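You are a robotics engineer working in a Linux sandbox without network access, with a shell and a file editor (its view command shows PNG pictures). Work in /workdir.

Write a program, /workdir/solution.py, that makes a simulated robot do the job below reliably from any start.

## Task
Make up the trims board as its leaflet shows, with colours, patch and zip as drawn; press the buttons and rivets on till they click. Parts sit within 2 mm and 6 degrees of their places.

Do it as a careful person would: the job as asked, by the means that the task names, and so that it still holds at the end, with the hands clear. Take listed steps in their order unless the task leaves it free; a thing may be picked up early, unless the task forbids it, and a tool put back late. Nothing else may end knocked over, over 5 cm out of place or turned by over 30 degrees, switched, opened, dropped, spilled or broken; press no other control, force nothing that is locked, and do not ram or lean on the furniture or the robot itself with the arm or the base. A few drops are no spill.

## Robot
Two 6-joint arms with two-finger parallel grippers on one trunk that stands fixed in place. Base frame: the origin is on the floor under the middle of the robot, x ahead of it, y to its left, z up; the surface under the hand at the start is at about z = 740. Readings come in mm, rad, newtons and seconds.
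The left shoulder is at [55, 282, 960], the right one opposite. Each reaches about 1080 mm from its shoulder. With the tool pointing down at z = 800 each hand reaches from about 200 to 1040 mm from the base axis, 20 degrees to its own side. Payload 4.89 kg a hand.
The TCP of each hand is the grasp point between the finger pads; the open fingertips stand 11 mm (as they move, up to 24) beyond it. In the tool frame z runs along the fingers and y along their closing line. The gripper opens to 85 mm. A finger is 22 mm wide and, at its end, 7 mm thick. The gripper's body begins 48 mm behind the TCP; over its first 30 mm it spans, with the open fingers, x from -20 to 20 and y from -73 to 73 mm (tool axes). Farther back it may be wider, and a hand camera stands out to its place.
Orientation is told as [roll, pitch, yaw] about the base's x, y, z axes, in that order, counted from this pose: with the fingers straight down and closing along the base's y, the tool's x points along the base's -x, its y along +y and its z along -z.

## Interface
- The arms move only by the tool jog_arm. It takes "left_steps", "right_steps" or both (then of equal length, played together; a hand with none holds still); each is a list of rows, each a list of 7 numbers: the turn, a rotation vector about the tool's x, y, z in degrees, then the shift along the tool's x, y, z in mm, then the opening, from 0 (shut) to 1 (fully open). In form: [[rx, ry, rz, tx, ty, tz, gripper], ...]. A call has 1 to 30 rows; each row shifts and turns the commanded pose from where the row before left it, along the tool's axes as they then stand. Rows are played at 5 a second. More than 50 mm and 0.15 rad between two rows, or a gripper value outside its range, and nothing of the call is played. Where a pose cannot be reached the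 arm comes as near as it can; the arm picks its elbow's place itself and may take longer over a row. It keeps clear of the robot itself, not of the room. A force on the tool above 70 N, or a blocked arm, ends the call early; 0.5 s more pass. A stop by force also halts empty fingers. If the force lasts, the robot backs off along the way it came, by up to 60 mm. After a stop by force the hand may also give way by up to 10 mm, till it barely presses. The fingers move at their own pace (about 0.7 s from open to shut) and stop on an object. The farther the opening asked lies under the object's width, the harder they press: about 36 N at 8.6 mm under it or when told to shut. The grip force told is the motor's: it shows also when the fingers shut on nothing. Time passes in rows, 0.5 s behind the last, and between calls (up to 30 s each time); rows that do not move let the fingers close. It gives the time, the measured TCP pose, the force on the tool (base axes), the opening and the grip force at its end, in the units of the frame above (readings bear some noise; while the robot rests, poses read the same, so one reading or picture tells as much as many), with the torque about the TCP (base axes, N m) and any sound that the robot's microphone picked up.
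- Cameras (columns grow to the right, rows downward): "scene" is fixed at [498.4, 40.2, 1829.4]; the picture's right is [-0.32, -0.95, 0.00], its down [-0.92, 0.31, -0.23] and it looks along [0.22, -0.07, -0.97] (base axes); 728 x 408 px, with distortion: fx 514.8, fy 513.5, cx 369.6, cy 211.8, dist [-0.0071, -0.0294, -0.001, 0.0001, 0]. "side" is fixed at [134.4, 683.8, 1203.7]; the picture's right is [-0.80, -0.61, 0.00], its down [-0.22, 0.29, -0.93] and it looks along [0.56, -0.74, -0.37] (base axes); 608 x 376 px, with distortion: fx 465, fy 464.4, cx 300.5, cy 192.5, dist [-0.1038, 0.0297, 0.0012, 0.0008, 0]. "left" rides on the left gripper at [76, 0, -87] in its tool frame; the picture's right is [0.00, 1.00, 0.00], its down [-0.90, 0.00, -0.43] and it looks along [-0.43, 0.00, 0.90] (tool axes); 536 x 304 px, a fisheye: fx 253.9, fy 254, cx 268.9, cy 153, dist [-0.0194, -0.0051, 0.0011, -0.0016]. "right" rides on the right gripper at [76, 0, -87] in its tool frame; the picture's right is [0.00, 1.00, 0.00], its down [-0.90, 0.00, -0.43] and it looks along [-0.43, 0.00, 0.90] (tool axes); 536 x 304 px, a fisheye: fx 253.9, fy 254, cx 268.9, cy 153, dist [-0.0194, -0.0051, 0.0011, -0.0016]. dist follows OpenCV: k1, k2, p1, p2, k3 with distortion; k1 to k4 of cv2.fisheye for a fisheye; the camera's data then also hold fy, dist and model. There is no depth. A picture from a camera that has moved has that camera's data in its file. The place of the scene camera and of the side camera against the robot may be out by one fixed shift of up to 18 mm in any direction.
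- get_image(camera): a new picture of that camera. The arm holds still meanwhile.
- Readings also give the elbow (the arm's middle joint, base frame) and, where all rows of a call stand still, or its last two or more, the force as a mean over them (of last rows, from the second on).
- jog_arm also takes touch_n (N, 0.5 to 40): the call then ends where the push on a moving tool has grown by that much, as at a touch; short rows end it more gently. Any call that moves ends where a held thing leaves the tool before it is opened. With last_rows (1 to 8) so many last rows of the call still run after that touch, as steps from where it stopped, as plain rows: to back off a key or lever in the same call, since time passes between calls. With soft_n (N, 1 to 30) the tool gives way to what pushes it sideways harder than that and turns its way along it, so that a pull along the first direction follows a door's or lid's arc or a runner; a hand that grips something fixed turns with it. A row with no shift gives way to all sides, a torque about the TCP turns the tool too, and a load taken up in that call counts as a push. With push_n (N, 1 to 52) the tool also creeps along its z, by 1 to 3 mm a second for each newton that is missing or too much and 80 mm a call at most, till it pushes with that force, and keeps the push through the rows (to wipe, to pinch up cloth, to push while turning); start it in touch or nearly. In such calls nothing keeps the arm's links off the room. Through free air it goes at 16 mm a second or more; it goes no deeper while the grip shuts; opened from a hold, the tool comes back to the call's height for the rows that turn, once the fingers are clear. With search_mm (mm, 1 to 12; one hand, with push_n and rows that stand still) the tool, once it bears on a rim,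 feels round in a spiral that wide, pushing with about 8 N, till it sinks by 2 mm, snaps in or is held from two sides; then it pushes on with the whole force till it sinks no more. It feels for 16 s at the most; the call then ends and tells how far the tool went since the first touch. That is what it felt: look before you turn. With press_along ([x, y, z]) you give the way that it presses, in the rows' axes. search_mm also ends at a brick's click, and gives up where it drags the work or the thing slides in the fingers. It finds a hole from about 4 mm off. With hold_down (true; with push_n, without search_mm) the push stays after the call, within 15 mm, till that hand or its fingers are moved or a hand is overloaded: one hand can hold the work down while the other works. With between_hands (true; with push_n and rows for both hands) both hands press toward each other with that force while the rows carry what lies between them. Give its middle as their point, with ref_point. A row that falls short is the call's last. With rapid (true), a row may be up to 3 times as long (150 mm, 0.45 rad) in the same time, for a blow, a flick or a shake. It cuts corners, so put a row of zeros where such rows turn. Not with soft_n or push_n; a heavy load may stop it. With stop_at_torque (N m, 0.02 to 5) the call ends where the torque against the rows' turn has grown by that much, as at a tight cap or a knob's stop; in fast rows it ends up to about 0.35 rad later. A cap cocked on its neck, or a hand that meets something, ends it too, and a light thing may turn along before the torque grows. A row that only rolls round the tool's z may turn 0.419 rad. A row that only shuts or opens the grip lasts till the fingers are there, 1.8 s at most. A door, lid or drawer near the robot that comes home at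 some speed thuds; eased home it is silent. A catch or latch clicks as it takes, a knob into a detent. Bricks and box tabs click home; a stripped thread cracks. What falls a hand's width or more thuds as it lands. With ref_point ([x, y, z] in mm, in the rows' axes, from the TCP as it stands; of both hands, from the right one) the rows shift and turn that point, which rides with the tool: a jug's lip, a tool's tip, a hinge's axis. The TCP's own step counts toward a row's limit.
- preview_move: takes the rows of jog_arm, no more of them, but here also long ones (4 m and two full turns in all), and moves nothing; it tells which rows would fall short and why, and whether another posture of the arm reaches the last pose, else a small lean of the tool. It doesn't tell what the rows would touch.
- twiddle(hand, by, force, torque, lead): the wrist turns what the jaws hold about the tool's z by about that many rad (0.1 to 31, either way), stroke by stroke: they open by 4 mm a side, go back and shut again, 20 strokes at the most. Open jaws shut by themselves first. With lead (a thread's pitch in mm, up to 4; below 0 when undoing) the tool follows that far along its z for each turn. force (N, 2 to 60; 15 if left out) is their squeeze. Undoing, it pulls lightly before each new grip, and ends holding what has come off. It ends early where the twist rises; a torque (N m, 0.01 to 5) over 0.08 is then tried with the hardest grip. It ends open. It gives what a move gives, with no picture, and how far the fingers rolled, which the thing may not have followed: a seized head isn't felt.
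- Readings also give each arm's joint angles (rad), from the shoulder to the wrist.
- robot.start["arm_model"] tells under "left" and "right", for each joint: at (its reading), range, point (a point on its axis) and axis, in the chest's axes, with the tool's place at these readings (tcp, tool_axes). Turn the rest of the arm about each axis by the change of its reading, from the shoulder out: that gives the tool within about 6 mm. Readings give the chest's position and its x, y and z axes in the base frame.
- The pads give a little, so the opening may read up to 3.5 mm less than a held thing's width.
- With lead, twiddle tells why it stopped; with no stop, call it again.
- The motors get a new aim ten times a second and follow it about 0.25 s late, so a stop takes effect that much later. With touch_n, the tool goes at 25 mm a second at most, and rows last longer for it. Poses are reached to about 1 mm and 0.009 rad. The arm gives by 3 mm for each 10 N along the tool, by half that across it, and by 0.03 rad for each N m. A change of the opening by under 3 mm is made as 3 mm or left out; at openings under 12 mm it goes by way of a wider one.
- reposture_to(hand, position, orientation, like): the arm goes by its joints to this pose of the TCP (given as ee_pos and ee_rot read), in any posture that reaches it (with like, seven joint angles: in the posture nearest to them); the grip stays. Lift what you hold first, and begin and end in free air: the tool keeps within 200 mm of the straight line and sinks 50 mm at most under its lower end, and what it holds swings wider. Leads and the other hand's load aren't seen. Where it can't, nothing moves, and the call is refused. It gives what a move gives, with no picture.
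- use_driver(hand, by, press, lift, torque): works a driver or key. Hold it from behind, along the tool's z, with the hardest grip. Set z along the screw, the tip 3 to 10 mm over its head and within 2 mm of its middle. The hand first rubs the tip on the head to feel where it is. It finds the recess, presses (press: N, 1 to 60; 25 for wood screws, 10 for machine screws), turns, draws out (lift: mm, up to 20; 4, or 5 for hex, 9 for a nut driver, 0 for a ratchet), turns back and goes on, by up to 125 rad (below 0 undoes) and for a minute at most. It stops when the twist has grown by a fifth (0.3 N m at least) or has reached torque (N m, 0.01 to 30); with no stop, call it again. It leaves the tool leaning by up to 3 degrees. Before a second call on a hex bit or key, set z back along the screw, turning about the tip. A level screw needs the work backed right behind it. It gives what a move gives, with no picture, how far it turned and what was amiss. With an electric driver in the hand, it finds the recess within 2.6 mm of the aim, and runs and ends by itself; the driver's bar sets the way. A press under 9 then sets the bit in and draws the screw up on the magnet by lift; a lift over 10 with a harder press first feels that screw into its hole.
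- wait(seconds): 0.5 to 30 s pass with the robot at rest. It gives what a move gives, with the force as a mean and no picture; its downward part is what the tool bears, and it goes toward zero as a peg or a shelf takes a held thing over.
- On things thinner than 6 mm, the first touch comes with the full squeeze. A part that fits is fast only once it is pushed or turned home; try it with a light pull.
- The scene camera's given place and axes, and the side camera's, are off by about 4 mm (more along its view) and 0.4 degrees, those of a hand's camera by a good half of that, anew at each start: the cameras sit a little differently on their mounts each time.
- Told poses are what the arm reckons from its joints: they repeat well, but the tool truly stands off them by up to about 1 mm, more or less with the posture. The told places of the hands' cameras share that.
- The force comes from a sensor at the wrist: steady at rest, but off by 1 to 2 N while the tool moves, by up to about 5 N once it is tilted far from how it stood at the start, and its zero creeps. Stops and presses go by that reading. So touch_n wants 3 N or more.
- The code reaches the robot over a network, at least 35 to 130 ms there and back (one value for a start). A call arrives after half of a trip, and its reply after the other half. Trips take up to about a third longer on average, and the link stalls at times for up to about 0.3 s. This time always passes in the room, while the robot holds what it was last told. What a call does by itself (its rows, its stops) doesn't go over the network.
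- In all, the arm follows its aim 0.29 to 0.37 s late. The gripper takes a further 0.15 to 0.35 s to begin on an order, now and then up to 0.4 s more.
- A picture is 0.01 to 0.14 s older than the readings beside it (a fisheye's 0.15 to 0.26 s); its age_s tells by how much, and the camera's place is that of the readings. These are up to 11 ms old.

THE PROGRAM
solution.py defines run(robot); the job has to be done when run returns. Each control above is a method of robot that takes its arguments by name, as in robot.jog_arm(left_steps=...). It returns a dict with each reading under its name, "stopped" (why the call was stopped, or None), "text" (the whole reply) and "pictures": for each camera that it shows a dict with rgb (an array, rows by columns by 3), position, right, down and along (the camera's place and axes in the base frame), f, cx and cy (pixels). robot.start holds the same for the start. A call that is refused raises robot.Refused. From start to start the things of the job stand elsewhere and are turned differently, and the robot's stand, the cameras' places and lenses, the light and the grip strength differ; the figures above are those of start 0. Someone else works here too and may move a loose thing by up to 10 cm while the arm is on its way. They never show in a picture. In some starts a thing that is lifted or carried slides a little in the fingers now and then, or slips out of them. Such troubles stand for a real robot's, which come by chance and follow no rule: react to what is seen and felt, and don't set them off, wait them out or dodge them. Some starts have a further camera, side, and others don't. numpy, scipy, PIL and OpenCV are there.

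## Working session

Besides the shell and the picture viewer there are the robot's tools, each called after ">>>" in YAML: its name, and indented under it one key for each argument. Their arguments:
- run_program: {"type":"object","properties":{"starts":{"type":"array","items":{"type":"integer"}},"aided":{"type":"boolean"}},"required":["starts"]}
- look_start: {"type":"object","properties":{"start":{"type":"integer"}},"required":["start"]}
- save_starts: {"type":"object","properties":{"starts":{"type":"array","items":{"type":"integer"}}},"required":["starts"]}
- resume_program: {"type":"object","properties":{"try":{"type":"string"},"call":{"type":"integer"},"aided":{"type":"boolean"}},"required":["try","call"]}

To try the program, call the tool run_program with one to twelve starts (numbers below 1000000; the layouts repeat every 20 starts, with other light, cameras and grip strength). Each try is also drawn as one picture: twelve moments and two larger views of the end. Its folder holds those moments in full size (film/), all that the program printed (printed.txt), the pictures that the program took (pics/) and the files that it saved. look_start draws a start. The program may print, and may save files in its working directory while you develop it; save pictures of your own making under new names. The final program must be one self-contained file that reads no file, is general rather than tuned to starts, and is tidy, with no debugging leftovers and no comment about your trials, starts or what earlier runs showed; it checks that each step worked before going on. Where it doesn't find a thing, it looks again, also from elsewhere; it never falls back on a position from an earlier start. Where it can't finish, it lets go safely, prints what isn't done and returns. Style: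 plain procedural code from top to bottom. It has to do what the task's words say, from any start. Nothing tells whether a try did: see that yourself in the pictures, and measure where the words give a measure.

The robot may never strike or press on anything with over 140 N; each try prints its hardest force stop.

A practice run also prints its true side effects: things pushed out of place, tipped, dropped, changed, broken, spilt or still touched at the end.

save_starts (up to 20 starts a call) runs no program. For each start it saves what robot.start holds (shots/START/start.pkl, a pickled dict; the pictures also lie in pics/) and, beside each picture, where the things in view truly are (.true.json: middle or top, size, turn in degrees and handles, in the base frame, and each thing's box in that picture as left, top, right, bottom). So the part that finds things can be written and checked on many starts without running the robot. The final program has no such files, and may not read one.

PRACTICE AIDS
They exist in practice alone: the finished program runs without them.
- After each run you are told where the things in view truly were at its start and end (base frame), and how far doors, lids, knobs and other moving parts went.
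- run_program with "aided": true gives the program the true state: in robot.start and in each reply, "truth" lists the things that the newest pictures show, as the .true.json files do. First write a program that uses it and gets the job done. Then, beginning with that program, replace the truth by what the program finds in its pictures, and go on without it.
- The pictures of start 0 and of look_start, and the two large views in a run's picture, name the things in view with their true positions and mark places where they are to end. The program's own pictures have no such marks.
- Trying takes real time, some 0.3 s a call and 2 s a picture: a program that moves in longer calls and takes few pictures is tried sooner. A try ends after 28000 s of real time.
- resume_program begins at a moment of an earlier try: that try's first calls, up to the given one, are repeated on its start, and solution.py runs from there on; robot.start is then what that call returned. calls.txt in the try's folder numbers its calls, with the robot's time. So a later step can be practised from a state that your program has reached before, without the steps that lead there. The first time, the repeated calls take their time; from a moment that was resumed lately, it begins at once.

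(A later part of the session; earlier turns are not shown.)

```bash
cd /workdir && cat src/d_task.py && cat harness.py && cat build.py && cat off.py
```

```text
# ---------------------------------------------------------------- looking round

def get_ready(robot):
    for store in (hands, places, fitted, room):
        store.clear()
    room['robot'] = robot
    for hand in SIDE:
        shoulder = np.add(robot.start['chest position'], robot.start['arm_model'][hand]['point'][0])
        hands[hand] = dict(shoulder=shoulder, mount=np.eye(4), cast=table_colour(robot.start['pictures'][hand]),
                           opening=1.0, load=None, parked=True, heard=[])
    note_readings(robot.start)
    for state in hands.values():
        state.update(aim=state['pose'], zero=state['force'])


def find_table_and_board():
    views = [prepare(hand, room['robot'].start['pictures'][hand]) for hand in SIDE]
    for x, y in ((720, 250), (560, 200), (780, 300)):
        for hand in SIDE:
            hover(hand, tool_pose((x, y * SIDE[hand], TABLE + 305)))
            hands[hand]['parked'] = False
            views.append(look(hand))
        room['area'] = table_area(views)
        places['board'] = None if room['area'] is None else find(views, 'board', *room['area'])
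        if places['board'] is not None:
            return
    raise Trouble('the trims board is nowhere to be seen')


def calibrate(hand):
    """Find how the camera truly sits on this hand, from three looks at the bare board."""
    for attempt in range(3):
        views = []
        for yaw, height, back in ((-90, 110, 10), (0, 145, 30), (90, 110, 10)):
            above = tool_pose(places['board'][:3, 3] + (0, 0, height + 15 * attempt), yaw)
            travel(hand, above @ pose_at((back, 0, 0)), FULL_GAP)
            views.append(look(hand))
        board, share, mount = measure(views, 'board', places['board'], (8, 8, 0, 0, 0, 3), (10, 5, 3, 2),
                                      (3, 3, 3, 0.4, 0.4, 0.4))
        if share > 0.8:
            hands[hand]['mount'], places['board'] = mount, board
            return
        survey(['board'])
    raise Trouble(f'the {hand} camera does not show the board clearly')


def survey(names):
    """Look over the whole table for these things; for those that don't show, again from elsewhere."""
    (_, right), (foot, left) = room['area']
    for name in names:
        if name != 'board':
            places.pop(name, None)
    names = sorted(names, key=lambda name: (name != 'board', COLOUR[name] in ('white', 'silver')))
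    for stops, height in ((((290, 110), (200, 320)), 260), (((170, 130), (300, 350)), 220),
                          (((380, 200), (250, 30), (130, 230), (200, 400)), 190)):
        views = []
        for hand in sorted(SIDE, key=lambda hand: hands[hand]['parked']):
            for back, aside in stops:
                stop = tool_pose((foot - back, (left + right) / 2 + aside * SIDE[hand], TABLE + height))
                travel(hand, stop, None if hands[hand]['load'] else FULL_GAP)
                views.append(without_load(hand, look(hand)))
        for name in list(names):
            pose = find(views, name, *room['area'])
            if pose is not None:
                places[name] = pose
                names.remove(name)
        if not names:
            return


def without_load(hand, view):
    if not hands[hand]['load']:
        return view
    name, hold = hands[hand]['load']
    return masked(view, [corners_of(name, view['tool'] @ hold)])


def measure_board(hand, view):
    """Bring the board's pose up to date from a close view. Tells whether it was still there."""
    spools = [corners_of(name, pose) for name, pose in places.items() if KIND[name] == 'spool']
    view = masked(without_load(hand, view), spools)
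    board, share, _ = measure([view], 'board', places['board'], (1.5, 1.5, 0.1, 0, 0, 0.5))
    if share > 0.6:
        places['board'] = at_height(board, BOARD)
    return share > 0.6


def measure_load(hand, view):
    """Bring the pose of the part in the fingers up to date."""
    name, hold = hands[hand]['load']
    kind = KIND[name]
    slack = (3, 0.3, 0, 0, 0, 0) if kind in HEAD else (3, 0.3, 0.5, 0.5, 3, 0 if kind == 'spool' else 0.5)
    near = dict(view, camera=inv(view['tool'] @ hold) @ view['camera'])
    slip, share, _ = measure([near], name, np.eye(4), slack, (8, 4, 2))
    if share < 0.5:
        raise Trouble(f'the {name} is not straight in the fingers')
    hands[hand]['load'] = name, hold @ slip


# ---------------------------------------------------------------- the steps

def approach(name):
    """Bring a hand over a part, measuring it on the way: (hand, hold, flip, the tool's pose to grip)."""
    views = []
    for height in (75, 25, 25, 25):
        hand, hold, flip, tool = plan(name)
        here = hands[hand]['aim']
        if len(views) > 1 and norm(here[:2, 3] - tool[:2, 3]) < 3 and norm(turn_between(here, tool)) < 12:
            return hand, hold, flip, tool
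        travel(hand, nudged(tool, (0, 0, height + 15 * (KIND[name] == 'spool'))), open_gap(name))
        views.append(look(hand))
        middle = places[name][:3, 3]
        pose = find(views[-2:], name, middle - 60, middle + 60)
        pose, share = settle(views[-2:], name, places[name] if pose is None else pose)
        if share < 0.6:
            raise Trouble(f'the {name} is not where it was')
        places[name] = pose
    raise Trouble(f'the {name} does not keep still')


def check_grip(hand):
    name, _ = hands[hand]['load']
    if abs(hands[hand]['gap'] - 2 * HALF[KIND[name]][1] + 0.5) > 2.5:
        hands[hand]['load'] = None
        raise Trouble(f'the {name} is not in the fingers')


def pick(name):
    hand, hold, flip, tool = approach(name)
    if move(hand, tool, step=3, touch=4):
        short = hands[hand]['pose'][2, 3] - tool[2, 3]
        move(hand, nudged(hands[hand]['aim'], (0, 0, 0.7)))
        if short > 4:
            raise Trouble(f'something is in the way at the {name}')
    set_gap(hand, 0 if KIND[name] in HEAD else 2 * HALF[KIND[name]][1] - 5)
    hold = nudged(hold, transform(inv(hands[hand]['pose']), tool[:3, 3]) * (1, 0, 1))
    hands[hand]['load'] = name, hold
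    check_grip(hand)
    del places[name]
    move(hand, nudged(hands[hand]['aim'], (0, 0, 16)), step=4)
    check_grip(hand)
    return hand, flip


def release(hand):
    name, hold = hands[hand]['load']
    places[name] = hands[hand]['pose'] @ hold
    set_gap(hand, open_gap(name))
    hands[hand]['load'] = None


def stand_up(name):
    """Take a lying spool, and set it on its end on the free front of the table."""
    hand, _ = pick(name)
    hold, points, options = hands[hand]['load'][1], obstacles(name), []
    for back, aside in itertools.product((400, 430, 460), (190, 120, 260)):
        spot = (room['area'][1, 0] - back, aside * SIDE[hand], TABLE + HALF['spool'][2])
        upright = pose_at(spot, (0, 0, 90 * SIDE[hand]))
        heading = arm_posture(hand, upright @ inv(hold))[0]
        upright = nudged(upright, turn=(0, 0, heading - 10 * SIDE[hand]))
        options.append((awkwardness(hand, upright @ inv(hold), 50, points, 40) + len(options), upright))
    cost, upright = min(options, key=lambda option: option[0])
    if cost == np.inf:
        raise Trouble(f'there is no room to stand the {name} up')
    travel(hand, nudged(hands[hand]['aim'], (0, 0, 110)))
    travel(hand, nudged(upright @ inv(hold), (0, 0, 120)))
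    check_grip(hand)
    measure_load(hand, look(hand))
    tool = upright @ inv(hands[hand]['load'][1])
    hover(hand, nudged(tool, (0, 0, 8)), step=25)
    move(hand, nudged(tool, (0, 0, -3)), step=1, touch=3)
    check_grip(hand)
    release(hand)
    move(hand, nudged(hands[hand]['aim'], (0, 0, 10)) @ pose_at((0, 0, -35)), step=10)
    places[name] = pose_at(upright[:3, 3])


def line_up(hand, name, flip):
    """Bring the held part over its place, measuring both: the tool's pose with the part seated."""
    def seat():
        return nudged(destination(name), turn=(0, 0, spin)) @ inv(hands[hand]['load'][1])

    for _ in range(3):
        cost, spin = plan_placing(hand, name, hands[hand]['load'][1], flip, obstacles(name))
        if cost == np.inf:
            raise Trouble(f'the {name} cannot be put on the way it is held')
        for height in (75, ENTRY[KIND[name]][0] + 15):
            travel(hand, nudged(seat(), (0, 0, height)))
            check_grip(hand)
            view = look(hand)
            measure_load(hand, view)
            if not measure_board(hand, view):
                break
        else:
            return seat()
        survey(['board'])
    raise Trouble('the board does not keep still')


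def thread_on(hand, name, seat):
    """Lower the held part over its pins. Tells whether it went on."""
    kind = KIND[name]
    entry, stop = ENTRY[kind]
    stop = max(stop, BOARD + 0.5 - hand_corners(seat, hands[hand]['gap'])[:, 2].min())
    hover(hand, nudged(seat, (0, 0, entry + 7)), step=4)
    hover(hand, nudged(seat, (0, 0, entry + 2)), step=2)
    if kind == 'spool':
        move(hand, nudged(seat, (0, 0, entry - 4)), step=1, rest=1)
        if push(hand)[2] > 3:
            return False
        move(hand, nudged(seat, (0, 0, -1)), step=2, touch=6)
    else:
        move(hand, nudged(seat, (0, 0, stop - 3 * (kind in HEAD))), step=1, rest=1)
    return hands[hand]['pose'][2, 3] - seat[2, 3] < stop + 1.3


def put_on(hand, name, flip):
    for _ in range(3):
        seat = line_up(hand, name, flip)
        if thread_on(hand, name, seat):
            release(hand)
            hover(hand, nudged(hands[hand]['aim'], (0, 0, 35)), step=10)
            return
    raise Trouble(f'the {name} does not go on')


def clicked(hand):
    sounds = [word for line in hands[hand]['heard'] for word in line.replace(',', ' ').split()
              if word in ('snap', 'click', 'pop')]
    return bool(sounds) and sounds[-1] != 'pop'


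def press_home(hand, name):
    """Press a button or a rivet down with the shut fingertips until it clicks."""
    top = nudged(destination(name), (0, 0, HALF[KIND[name]][2] + 1))
    points, options = obstacles(name), []
    for lean, spin in itertools.product(range(-32, 33, 8), range(0, 360, 10)):
        tool = nudged(top, turn=(0, 0, spin)) @ inv(pose_at((-10 * np.sign(lean), 0, fingertip(0)), (0, -lean, 0)) @ DOWN)
        effort = abs(lean) + norm(attitude(hand, tool) - attitude(hand, hands[hand]['aim'])) / 10
        options.append((effort + awkwardness(hand, tool, 0, points, 3), tool))
    cost, tool = min(options, key=lambda option: option[0])
    if cost == np.inf:
        raise Trouble(f'there is no room to press the {name}')
    move(hand, nudged(tool, (0, 0, 30)), gap=0, rest=3)
    hover(hand, nudged(tool, (0, 0, 3)), step=10)
    offset = np.array([0, 0, 1.0])
    while not clicked(hand) and push(hand)[2] < 52 and offset[2] > -35:
        offset += np.r_[0.15 * push(hand)[:2], -4]
        move(hand, nudged(tool, offset), step=1.5)
    hover(hand, nudged(tool, (0, 0, 30)), step=8)
    hover(hand, hands[hand]['aim'], gap=50)
    if not clicked(hand):
        raise Trouble(f'the {name} did not click')


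def check_place(hand, name):
    view = look(hand)
    measure_board(hand, view)
    place = destination(name)
    pose, share, _ = measure([view], name, place, level_slack(name, place))
    if share < 0.5 or norm(pose[:2, 3] - place[:2, 3]) > 1.8:
        raise Trouble(f'the {name} is not in its place')


def fit(name):
    if name not in places:
        raise Trouble(f'the {name} is nowhere to be seen')
    if is_lying(places[name]):
        stand_up(name)
    hand, flip = pick(name)
    hands[hand]['heard'] = []
    put_on(hand, name, flip)
    check_place(hand, name)
    if KIND[name] in HEAD and not clicked(hand):
        press_home(hand, name)
        check_place(hand, name)
    fitted.add(name)


def run(robot):
    get_ready(robot)
    try:
        find_table_and_board()
        for hand in ('right', 'left'):
            calibrate(hand)
        survey(LEAFLET)
        for name in LEAFLET:
            fit(name)
    except Trouble as trouble:
        print(f'Stopped: {trouble}.')
    for hand in SIDE:
        park(hand)
    missing = [name for name in LEAFLET if name not in fitted]
    print('Not done: ' + ', '.join(missing) if missing else 'The trims board is made up.')
# ======================= development harness =======================
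import pickle, time, traceback, sys
np.set_printoptions(suppress=True, precision=2, linewidth=200)
LOG=[]; H={'truth':{}, 't':0, 'stack':[]}
TN={'board':'trims board','zip':'zip card','patch':'waist patch','rivet':'patch rivet','button':'tack button','spool':'sample spool'}
OUT=open('dev.txt','w')
def say(*a): print('%6.1f'%H['t'],*a,file=OUT,flush=True)
def wrap(n,after=None,before=None):
    f=globals()[n]
    def g(*a,**k):
        H['stack'].append(n)
        try:
            b=before(*a,**k) if before else None
            r=f(*a,**k)
        except Trouble as e:
            if not getattr(e,'said',0): say('TROUBLE',n,e,'pic',len(LOG)-1);e.said=1
            raise
        finally: H['stack'].pop()
        if after: after(r,b,*a,**k)
        return r
    globals()[n]=g
class Spy:
    def __init__(s,r): s.r=r;s.start=r.start;s.Refused=r.Refused
    def get_image(s,**k):
        r=s.r.get_image(**k);H['now']=r.get('truth') or []
        for t in H['now']:
            key=(t['name'],tuple(t['centre']))
            held=[st['pose']@st['load'][1] for st in hands.values() if st['load']]
            if not any(k[0]==key[0] and norm(np.subtract(k[1],key[1]))<2.5 for k in H['truth']) and not any(norm(p[:3,3]-key[1])<25 for p in held):
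                H['truth'][key]=t
                if H.get('go'): say('   new place',t['name'],t['centre'],t['yaw'],t['tilt'])
        return r
    def jog_arm(s,**k):
        r=s.r.jog_arm(**k);H['t']=r['t']
        t=[l[:100] for l in r['text'].split('\n') if not l.startswith(('t:','left_','right_','chest','left joints','right joints','taken','stops so'))]
        if t: say('   ',H['stack'][-2:],t)
        return r
def a_prepare(v,b,hand,p):
    st=hands[hand];LOG.append(dict(pic={k:x for k,x in p.items() if k!='rgb'},png=cv2.imencode('.png',p['rgb'])[1],hand=hand,state={k:st[k] for k in('mount','cast','pose','gap','load','shoulder')},places=dict(places),fitted=set(fitted),truth=H.get('now'),stack=list(H['stack']),name=H.get('name'),t=H['t'],area=room.get('area')))
def tr(name,pose):
    c=[t for t in H.get('now',[]) if t['name']==TN[KIND[name]]]
    if not c: return ''
    t=min(c,key=lambda t:norm(t['centre']-pose[:3,3]));return f"true-est {t['centre']-pose[:3,3]} z {t['centre'][2]} tilt {t['tilt']}"
def a_measure(r,b,views,name,*a,**k): H['share']=r[1];H['meas']=r[0]
def b_fit(name): H['name']=name;H['go']=1;say('==',name)
def a_load(r,b,hand,view):
    n,h=hands[hand]['load'];d=inv(b)@h;say('  load pic',len(LOG)-1,'slip',d[:3,3],turn_between(np.eye(4),d),'sh %.2f'%H['share'],tr(n,view['tool']@h))
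def a_board(r,b,hand,view): say('  board',r,places['board'][:2,3]-b[:2,3],'%.2f'%turn_between(b,places['board'])[2],'sh %.2f'%H['share'])
def a_thread(r,b,hand,name,seat,*a,**k): say('  thread',r,'err',hands[hand]['pose'][:3,3]-seat[:3,3],turn_between(seat,hands[hand]['pose']),'F',push(hand))
def a_check(r,b,hand,name,*a,**k): say('  check pic',len(LOG)-1,(H['meas'][:3,3]-destination(name)[:3,3])@hands[hand]['pose'][:3,:3],'sh %.2f'%H['share'],tr(name,destination(name)))
def a_approach(r,b,name): say('  approach pic',len(LOG)-1,r[0],attitude(r[0],r[3]),'sh %.2f'%H['share'],tr(name,places[name]))
def a_move(r,b,hand,goal,*a,**k):
    if H['stack'][-1:]==['press_home'] and 'gap' not in k: say('    press z %.1f'%hands[hand]['pose'][2,3],'F',push(hand))
def a_survey(r,b,names,*a,**k):
    o=[]
    for n in names:
        if n not in places: o.append(n+' MISSING');continue
        c=[t for t in H['truth'].values() if t['name']==TN[KIND[n]]]
        e=min([norm(t['centre']-places[n][:3,3]-(0,0,{'board':7,'zip':3}.get(n,0))) for t in c],default=0)
        if e>3:o.append(f'{n} off {e:.0f}')
    say('survey pic',len(LOG)-1,o)
wrap('prepare',a_prepare);wrap('measure',a_measure);wrap('fit',None,b_fit);wrap('measure_load',a_load,lambda h,v:hands[h]['load'][1]);wrap('measure_board',a_board,lambda h,v:places['board'])
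wrap('thread_on',a_thread);wrap('check_place',a_check);wrap('approach',a_approach);wrap('move',a_move);wrap('survey',a_survey)
wrap('pick',lambda r,b,n:say('  picked gap',hands[r[0]]['gap']));wrap('calibrate',lambda r,b,h:say('calibrated',h,'%.2f'%H['share'],hands[h]['mount'][:3,3]))
for n in('press_home','line_up','stand_up','put_on'):wrap(n)
real_run=run
def run(robot):
    try: real_run(Spy(robot))
    except Exception: say(traceback.format_exc());print('CRASH')
    say('END cpu %.0f'%time.process_time(),'pics',len(LOG),sorted(set(LEAFLET)-fitted));pickle.dump(LOG,open('log.pkl','wb'))
import glob,sys
src=''.join(open(f).read() for f in sorted(glob.glob('/workdir/src/[a-z]_*.py'))).rstrip()+'\n'
open('/workdir/sol.py','w').write(src)
if len(sys.argv)>1:
    open('/workdir/solution.py','w').write(src+('' if sys.argv[1]=='final' else '\n\n'+open(sys.argv[1]).read()))
import subprocess;subprocess.run(['python3','/workdir/build.py'])
import sol,glob,pickle,time,sys
from sol import *
from vis import load,Rz
from mont import mont
from truth import things
RUNS=sorted([r.split('/')[-1] for r in glob.glob('/workdir/runs/00[89]*') if 'start21' not in r],key=lambda r:int(r.split('start')[1])%20)
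def setup(L):
    for h in SIDE:
        p=[q for q in L if q['cam']==h and q['tag']=='survey']
        hands[h]=dict(mount=np.eye(4),cast=table_colour(p[1]) if p else np.array([.95,1,1.04]))
def mkview(p):
    T=np.eye(4);T[:3,:3]=p['R'];T[:3,3]=p['t'];hands[p['cam']].update(pose=T,gap=p['gap'])
    return prepare(p['cam'],p)
def draw(v,name,pose,half=None,k=4):
    tc=inv(v['camera'])@pose;P,_=outline(KIND[name],inv(tc)[:3,3]);uv=project(v,transform(tc,P))
    c=(uv.min(0)+uv.max(0))/2;half=half or int(abs(uv-c).max()+10);o=np.round(c).astype(int)-half
    im=cv2.getRectSubPix(v['rgb'],(2*half+1,)*2,tuple(map(float,np.round(c))));im=cv2.resize(im,None,fx=k,fy=k,interpolation=cv2.INTER_CUBIC)
    for q in uv: cv2.circle(im,tuple(map(int,(q-o+.5)*k)),1,(0,255,0),-1)
    for q,f in zip(*find_edges(v,name,tc,2)[1::2]):
        if f: cv2.circle(im,tuple(map(int,(q-o+.5)*k)),1,(255,0,255),-1)
    return im[::-1,::-1]
TN={'board':'trims board','zip':'zip card','patch':'waist patch','rivet':'patch rivet','button':'tack button','spool':'sample spool'}
def yawof(T): return np.degrees(np.arctan2(T[1,2],T[0,2]) if is_lying(T) else np.arctan2(T[1,0],T[0,0]))
```

>>> run_program:
  starts: [5,0]
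  aided: true

```text
start 5: the program ran to its end; ended at 482 s after 295 calls; force stops 0; side effects: tr thread0 is still touched; picture: runs/010_start5/film.png
truly, at the start (base frame, mm): trims board middle [760.0, -32.0, 761.0], turned -151.0 degrees; sample spool middle [862.0, -345.0, 775.0], turned -91.0 degrees; sample spool middle [914.0, -242.0, 775.0], turned -93.0 degrees; sample spool middle [911.0, -307.0, 775.0], turned -93.0 degrees; waist patch middle [817.0, 190.0, 758.0], turned -92.0 degrees; zip card middle [816.0, -302.0, 761.0], turned -93.0 degrees; tack button middle [913.0, 212.0, 761.0], turned -92.0 degrees; tack button middle [916.0, 312.0, 761.0], turned -92.0 degrees; tack button middle [912.0, 163.0, 761.0], turned -92.0 degrees; tack button middle [914.0, 262.0, 761.0], turned -92.0 degrees; patch rivet middle [821.0, 315.0, 759.0], turned -92.0 degrees; patch rivet middle [820.0, 270.0, 759.0], turned -92.0 degrees; button board middle [859.0, 239.0, 749.0], turned -92.0 degrees; spool board middle [861.0, -304.0, 750.0], turned -93.0 degrees
truly, at the end (base frame, mm): trims board middle [760.0, -32.0, 761.0], turned -151.0 degrees; sample spool middle [464.0, -479.0, 999.0], turned -91.0 degrees; sample spool middle [914.0, -242.0, 775.0], turned -93.0 degrees; sample spool middle [911.0, -307.0, 775.0], turned -93.0 degrees; waist patch middle [662.0, -35.0, 755.0], turned -150.0 degrees; zip card middle [793.0, -11.0, 758.0], turned -151.0 degrees; tack button middle [823.0, 70.0, 759.0], turned -43.0 degrees; tack button middle [786.0, 49.0, 759.0], turned -23.0 degrees; tack button middle [749.0, 29.0, 759.0], turned -23.0 degrees; tack button middle [713.0, 8.0, 759.0], turned -32.0 degrees;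 patch rivet middle [684.0, -23.0, 761.0], turned 88.0 degrees; patch rivet middle [639.0, -48.0, 761.0], turned 107.0 degrees
Stopped: the yellow spool does not go on.
Not done: yellow spool, white spool, green spool

start 0: the program ran to its end; ended at 457 s after 277 calls; force stops 0; side effects: tr thread0 is still touched; picture: runs/010_start0/film.png
truly, at the start (base frame, mm): trims board middle [654.0, -29.0, 761.0], turned 92.0 degrees; sample spool middle [778.0, -370.0, 775.0], turned 149.0 degrees; sample spool middle [671.0, -209.0, 775.0], turned 98.0 degrees; sample spool middle [639.0, -368.0, 755.0], turned 90.0 degrees; waist patch middle [676.0, 242.0, 758.0], turned -106.0 degrees; zip card middle [723.0, -291.0, 761.0], turned -86.0 degrees; tack button middle [774.0, 240.0, 761.0], turned -106.0 degrees; tack button middle [801.0, 337.0, 761.0], turned -106.0 degrees; tack button middle [761.0, 192.0, 761.0], turned -106.0 degrees; tack button middle [788.0, 288.0, 761.0], turned -106.0 degrees; patch rivet middle [710.0, 362.0, 759.0], turned -106.0 degrees; patch rivet middle [698.0, 319.0, 759.0], turned -106.0 degrees; button board middle [728.0, 279.0, 749.0], turned -106.0 degrees; spool board middle [768.0, -288.0, 750.0], turned -86.0 degrees
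truly, at the end (base frame, mm): trims board middle [653.0, -28.0, 761.0], turned 92.0 degrees; sample spool middle [466.0, -480.0, 1000.0], turned 148.0 degrees; sample spool middle [671.0, -209.0, 775.0], turned 98.0 degrees; sample spool middle [639.0, -368.0, 755.0], turned 90.0 degrees; waist patch middle [695.0, 60.0, 755.0], turned 91.0 degrees; zip card middle [657.0, -69.0, 758.0], turned 92.0 degrees; tack button middle [715.0, -131.0, 759.0], turned -153.0 degrees; tack button middle [714.0, -89.0, 759.0], turned -143.0 degrees; tack button middle [712.0, -47.0, 759.0], turned -152.0 degrees; tack button middle [710.0, -5.0, 759.0], turned -43.0 degrees; patch rivet middle [694.0, 86.0, 761.0], turned -43.0 degrees; patch rivet middle [696.0, 34.0, 761.0], turned -104.0 degrees; button board middle [728.0, 279.0, 749.0], turned -106.0 degrees; spool board middle [768.0, -288.0, 750.0], turned -86.0 degrees
Stopped: the yellow spool is not straight in the fingers.
Not done: yellow spool, white spool, green spool
```

```bash
cd /workdir && cat runs/010_start5/dev.txt | cut -c1-200
```

```text
  21.1 calibrated right 0.99 [-1.36 -0.85  2.6 ]
  37.8 calibrated left 1.00 [0.61 0.39 3.16]
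  54.9 survey pic 13 ['silver button off 18']
  54.9 == zip
  79.8   approach pic 15 right [ 0.    0.   86.42] sh 0.99 true-est [1.43 0.04 2.5 ] z 761.0 tilt 0
  85.9   picked gap 32.0
  89.9   load pic 16 slip [-0.07  0.11 -0.28] [ 0.01 -0.4  -0.2 ] sh 0.93 true-est [ 0.58 -0.02  3.68] z 833.0 tilt 0
  89.9   board True [-0.63  0.51] -0.42 sh 1.00
  92.6   load pic 17 slip [-0.24  0.17 -0.26] [ 0.01 -0.04 -0.03] sh 0.93 true-est [ 0.68 -0.07  3.64] z 783.0 tilt 0
  92.6   board True [-0.41  0.28] 0.04 sh 1.00
  99.2   thread True err [-0.24 -0.16  1.86] [-0.12 -0.11 -0.16] F [-1.  -0.2  0.4]
 102.8    new place zip card [794.0, -10.0, 758.0] -151.0 0
 102.8   board True [-0.01 -0.27] 0.08 sh 1.00
 102.8   check pic 18 [-0.15  0.35  0.  ] sh 1.00 true-est [1.65 0.67 2.5 ] z 758.0 tilt 0
 102.8 == patch
 114.2   approach pic 20 left [  0.    0.  -92.1] sh 0.88 true-est [-0.14  0.81 -0.5 ] z 758.0 tilt 0
 121.3   picked gap 50.0
 126.2   load pic 21 slip [-0.4  -0.03  0.05] [ 0.07 -0.05 -0.33] sh 1.00 true-est [ 0.41  0.16 -0.45] z 830.0 tilt 1
 126.2   board True [ 1.18 -0.77] 0.34 sh 1.00
 129.7   load pic 22 slip [ 0.13  0.19 -0.09] [-0.03  0.17  0.05] sh 0.90 true-est [0.09 0.7  0.64] z 777.0 tilt 0
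 129.7   board True [ 0.52 -0.16] 0.03 sh 1.00
 135.7   thread True err [-0.41  0.4   2.36] [-0.22  0.07 -0.06] F [-0.6  0.3  0.9]
 139.3    new place waist patch [662.0, -34.0, 755.0] -150.0 0
 139.3   board True [-0.31  0.18] -0.00 sh 1.00
 139.3   check pic 23 [ 0.26 -0.72 -0.  ] sh 1.00 true-est [ 0.23  1.62 -0.5 ] z 755.0 tilt 0
 139.3 == first rivet
 149.2   approach pic 25 left [ 0.  0. -0.] sh 0.95 true-est [ 0.08  0.27 -0.5 ] z 759.0 tilt 0
 156.0   picked gap 13.7
 163.0   load pic 26 slip [-0.26  0.04  0.  ] [0. 0. 0.] sh 0.65 true-est [-0.24  0.48 -0.4 ] z 833.0 tilt 1
 163.0   board True [-0.01 -0.23] -0.03 sh 1.00
 165.7   load pic 27 slip [-0.41  0.01  0.  ] [0. 0. 0.] sh 0.50 true-est [-0.71  0.21 -0.51] z 778.0 tilt 1
 165.7   board True [-0.24  0.07] -0.07 sh 1.00
 171.8   thread True err [0.41 0.29 1.5 ] [0.   0.23 0.18] F [-0.5  0.1  6. ]
 175.8    new place patch rivet [684.0, -22.0, 762.0] 88.0 0
 175.8   board True [-0.24 -0.18] 0.13 sh 1.00
 175.8   check pic 28 [-0.75 -0.1   0.  ] sh 0.73 true-est [0.03 1.31 1.5 ] z 762.0 tilt 0
 179.6     press z 791.7 F [-0.2  0.1  0.6]
 181.3     press z 789.0 F [-1.1  0.7  6.2]
 182.5     press z 788.8 F [-1.3 -0.4 13.9]
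 183.8     press z 788.6 F [-0.6  0.8 19.6]
 185.1     ['press_home', 'move'] ['heard: snap']
 185.1     press z 787.7 F [-4.6  1.3 25.9]
 187.6     press z 819.4 F [ 0.3  0.1 -0.8]
 189.7     press z 819.3 F [-0.3 -0.1 -0.1]
 189.7   board True [0.02 0.05] -0.00 sh 1.00
 189.7   check pic 29 [-0.22 -0.22 -0.  ] sh 0.54 true-est [0.01 1.25 0.5 ] z 761.0 tilt 0
 189.7 == second rivet
 200.3   approach pic 31 left [0. 0. 0.] sh 0.97 true-est [ 0.48  0.36 -0.5 ] z 759.0 tilt 0
 207.0   picked gap 13.7
 213.6   load pic 32 slip [0.27 0.   0.  ] [0. 0. 0.] sh 0.70 true-est [0.62 0.2  0.2 ] z 836.0 tilt 0
 213.6   board True [ 0.2  -0.01] 0.04 sh 1.00
 216.3   load pic 33 slip [0.06 0.01 0.  ] [0. 0. 0.] sh 0.62 true-est [0.47 0.23 0.2 ] z 779.0 tilt 0
 216.3   board True [-0.   -0.19] -0.14 sh 1.00
 222.6   thread True err [0.21 0.08 1.2 ] [ 0.04  0.07 -0.24] F [-2.2  1.4  8.6]
 226.8    new place patch rivet [639.0, -48.0, 762.0] 107.0 0
 226.8   board True [-0.04  0.1 ] 0.08 sh 1.00
 226.8   check pic 34 [-0.16 -0.11  0.  ] sh 0.67 true-est [0.24 0.7  1.5 ] z 762.0 tilt 0
 230.7     press z 791.3 F [-0.3 -0.1  1.4]
 232.2     press z 789.1 F [-1.1  0.6  5.8]
 233.7     press z 788.8 F [-3.4  2.1 14.3]
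 234.9     ['press_home', 'move'] ['heard: snap']
 234.9     press z 787.8 F [-4.8  1.7 19.1]
 237.4     press z 818.9 F [ 0.   0.3 -1.4]
 239.5     press z 818.9 F [-0.2  0.   0.1]
 239.5   board True [-0.18 -0.26] 0.03 sh 1.00
 239.5   check pic 35 [-1.36 -0.69 -0.  ] sh 0.54 true-est [0.41 1.02 0.5 ] z 761.0 tilt 0
 239.5 == gold button
 248.8   approach pic 37 left [ 0.  0. -0.] sh 1.00 true-est [-0.36  0.2   0.  ] z 761.0 tilt 0
 255.0   picked gap 20.2
 258.7   load pic 38 slip [0.73 0.02 0.  ] [0. 0. 0.] sh 0.62 true-est [-0.56 -0.29  0.3 ] z 834.0 tilt 0
 258.7   board True [-0.14  0.68] 0.04 sh 1.00
 261.4   load pic 39 slip [-0.15  0.03  0.  ] [0. 0. 0.] sh 0.78 true-est [-0.74 -0.09 -0.2 ] z 779.0 tilt 0
 261.4   board True [-0.21  0.37] 0.01 sh 1.00
 268.0   thread True err [0.74 0.2  1.4 ] [ 0.22 -0.19  0.04] F [1.  1.7 5.5]
 272.0    new place tack button [822.0, 70.0, 761.0] -42.0 0
 272.0   board True [ 0.18 -0.47] 0.02 sh 1.00
 272.0   check pic 40 [-1.07 -0.03 -0.  ] sh 1.00 true-est [-0.16  0.54  2.  ] z 761.0 tilt 0
 275.9     press z 791.5 F [-0.2 -0.1  1. ]
 277.3     press z 789.7 F [-0.9  0.3  7.5]
 278.6     press z 789.4 F [-3.   0.9 14.8]
 279.9     ['press_home', 'move'] ['heard: snap']
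 279.9     press z 788.0 F [-2.7  0.6 18. ]
 282.3     press z 818.5 F [ 0.1 -0.3 -0.8]
 284.6     press z 818.5 F [ 0.   0.  -0.3]
 284.6   board True [-0.03  0.45] -0.03 sh 1.00
 284.6   check pic 41 [-0.84  0.12 -0.  ] sh 1.00 true-est [-0.18  0.12  0.  ] z 759.0 tilt 0
 284.6 == silver button
 293.2   approach pic 43 left [ 0.  0. -0.] sh 0.93 true-est [-0.21  0.19  0.  ] z 761.0 tilt 0
 299.3   picked gap 20.2
 303.4   load pic 44 slip [ 0.98 -0.06  0.  ] [0. 0. 0.] sh 0.65 true-est [-0.59 -0.59  0.61] z 835.0 tilt 0
 303.4   board True [ 0.03 -0.43] -0.02 sh 1.00
 306.1   load pic 45 slip [0.05 0.01 0.  ] [0. 0. 0.] sh 0.58 true-est [-1.1  -0.45  0.3 ] z 780.0 tilt 1
 306.1   board True [-0.    0.22] -0.05 sh 1.00
 313.0   thread True err [0.73 0.73 1.2 ] [-0.3  -0.31  0.17] F [0.5 2.1 6. ]
 317.0    new place tack button [786.0, 49.0, 761.0] -23.0 0
 317.0   board True [ 0.21 -0.6 ] -0.04 sh 1.00
 317.0   check pic 46 [-1.1   0.18 -0.  ] sh 1.00 true-est [0.07 0.53 2.  ] z 761.0 tilt 0
 320.9     press z 791.4 F [ 0.1 -0.4  1. ]
 322.4     press z 789.6 F [-1.2  0.7  7.8]
 323.7     press z 789.5 F [-0.1  0.4 12.6]
 325.0     press z 789.3 F [-1.9  1.  20. ]
 326.2     ['press_home', 'move'] ['heard: snap']
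 326.2     press z 788.1 F [-5.5  2.8 27.1]
 328.7     press z 819.0 F [ 0.   0.  -1.1]
 331.2     press z 818.9 F [ 0.1  0.1 -0.2]
 331.2   board True [-0.27  0.12] 0.02 sh 1.00
 331.2   check pic 47 [-1.03  0.19  0.  ] sh 1.00 true-est [0.36 0.4  0.  ] z 759.0 tilt 0
 331.2 == black button
 338.0   approach pic 49 left [0. 0. 0.] sh 1.00 true-est [0.41 0.25 0.  ] z 761.0 tilt 0
 344.2   picked gap 20.2
 348.4   load pic 50 slip [ 0.25 -0.02  0.  ] [0. 0. 0.] sh 1.00 true-est [ 0.17 -0.05  0.1 ] z 833.0 tilt 0
 348.4   board True [ 0.25 -0.21] 0.09 sh 1.00
 351.1   load pic 51 slip [-0.25 -0.02  0.  ] [0. 0. 0.] sh 1.00 true-est [0.44 0.88 0.1 ] z 779.0 tilt 0
 351.1   board True [ 0.02 -0.03] -0.08 sh 0.96
 357.7   thread True err [0.55 0.52 1.1 ] [-0.15 -0.07 -0.22] F [-1.4  0.8  5.8]
 361.7    new place tack button [750.0, 29.0, 761.0] -23.0 0
 361.7   board True [-0.17 -0.06] -0.00 sh 0.96
 361.7   check pic 52 [-1.73 -0.18  0.01] sh 1.00 true-est [0.93 1.19 2.  ] z 761.0 tilt 0
 365.6     press z 791.4 F [-0.3  0.2  0.8]
 367.1     press z 789.5 F [-1.4  0.3  7.9]
 368.3     press z 789.3 F [-3.2  1.2 13.4]
 369.6     ['press_home', 'move'] ['heard: snap']
 369.6     press z 788.2 F [-4.   0.3 19.2]
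 372.1     press z 819.1 F [ 0.  -0.4 -0.6]
 374.2     press z 819.1 F [ 0.1 -0.1  0. ]
 374.2   board True [0.21 0.04] 0.01 sh 0.97
 374.2   check pic 53 [-0.85  0.01 -0.  ] sh 1.00 true-est [-0.28  1.14  0.  ] z 759.0 tilt 0
 374.2 == red button
 381.4   approach pic 55 left [ 0.  0. -0.] sh 0.98 true-est [-0.89  0.31  0.  ] z 761.0 tilt 0
 387.8   picked gap 20.2
 391.9   load pic 56 slip [-0.31  0.03  0.  ] [0. 0. 0.] sh 0.96 true-est [-0.56  0.05 -0.1 ] z 834.0 tilt 1
 391.9   board True [ 0.19 -0.02] -0.05 sh 0.98
 394.7   load pic 57 slip [-0.42 -0.03  0.  ] [0. 0. 0.] sh 0.77 true-est [ 0.54 -0.18  0.5 ] z 780.0 tilt 0
 394.7   board True [ 0.05 -0.05] -0.04 sh 0.98
 401.6   thread True err [0.25 0.08 1.4 ] [-0.14  0.22 -0.1 ] F [-2.1  1.2  6.5]
 405.4    new place tack button [713.0, 8.0, 761.0] -33.0 0
 405.4   board True [-0.07  0.23] 0.04 sh 1.00
 405.4   check pic 58 [-1.18 -0.2  -0.01] sh 0.90 true-est [0.17 0.43 2.  ] z 761.0 tilt 0
 409.4     press z 791.6 F [-0.2  0.2  0.8]
 411.0     press z 789.5 F [-2.6  0.9  7.9]
 412.3     press z 789.4 F [-5.2  2.3 15.9]
 413.6     press z 789.2 F [-2.8  1.5 20.9]
 414.9     ['press_home', 'move'] ['heard: snap']
 414.9     press z 788.2 F [-5.4  3.7 28.1]
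 417.3     press z 819.0 F [-0.5 -0.3 -0.9]
 419.4     press z 818.9 F [0.1 0.2 0.1]
 419.4   board True [ 0.09 -0.29] 0.00 sh 1.00
 419.4   check pic 59 [-0.43  0.14  0.  ] sh 0.79 true-est [0.08 0.72 0.  ] z 759.0 tilt 0
 419.4 == yellow spool
 430.5    new place topstitch cone [1310.0, -295.0, 798.0] -90.0 0
 430.5   approach pic 61 right [0. 0. 0.] sh 0.70 true-est [-3.99  0.06  7.5 ] z 775.0 tilt 0
 438.0   picked gap 32.0
 442.0   load pic 62 slip [-0.14  0.14  0.09] [0.05 4.85 0.  ] sh 0.54 true-est [-3.97  0.36  7.71] z 864.0 tilt 0
 442.0   board True [-0.81  1.44] -0.22 sh 1.00
 444.5   load pic 63 slip [0.17 0.19 0.05] [-0.09  0.78  0.  ] sh 0.54 true-est [-5.18  0.29  7.53] z 831.0 tilt 5
 444.5   board True [-0.44  0.7 ] -0.15 sh 1.00
 452.1     ['thread_on', 'move'] ['stopped in row 5 (right hand): the force on the tool changed by as much as was asked; the commanded ']
 452.1   thread False err [ 0.01 -0.07 20.11] [ 0.35 -0.11  0.16] F [-0.4  0.7  1.2]
 454.6   load pic 64 slip [-0.27  0.12 -0.01] [-0.13  0.02  0.  ] sh 0.52 true-est [-5.11 -0.29  7.88] z 864.0 tilt 6
 454.6   board True [ 0.14 -0.39] 0.12 sh 1.00
 457.1   load pic 65 slip [ 0.33 -0.08  0.02] [-0.04 -0.01 -0.  ] sh 0.53 true-est [-5.03 -0.61  7.16] z 831.0 tilt 6
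 457.1   board True [ 0.32 -0.07] 0.09 sh 0.95
 464.7     ['thread_on', 'move'] ['stopped in row 5 (right hand): the force on the tool changed by as much as was asked; the commanded ']
 464.7   thread False err [-0.1   0.32 20.13] [-0.09  0.31 -0.07] F [-0.5  0.   0.2]
 467.2   load pic 66 slip [-0.47  0.08 -0.01] [-0.14  0.09  0.  ] sh 0.51 true-est [-4.56  0.24  7.59] z 864.0 tilt 5
 467.2   board True [-0.15  0.01] -0.02 sh 1.00
 469.7   load pic 67 slip [ 0.27 -0.07  0.02] [0.02 0.05 0.  ] sh 0.53 true-est [-5.21 -0.62  6.95] z 830.0 tilt 6
 469.7   board True [ 0.06 -0.1 ] 0.02 sh 1.00
 477.3     ['thread_on', 'move'] ['stopped in row 5 (right hand): the force on the tool changed by as much as was asked; the commanded ']
 477.3   thread False err [ 0.17 -0.32 19.85] [ 0.07  0.11 -0.05] F [-0.2 -0.1 -0.1]
 477.3 TROUBLE put_on the yellow spool does not go on pic 67
 482.2 END cpu 38 pics 68 ['green spool', 'white spool', 'yellow spool']
```

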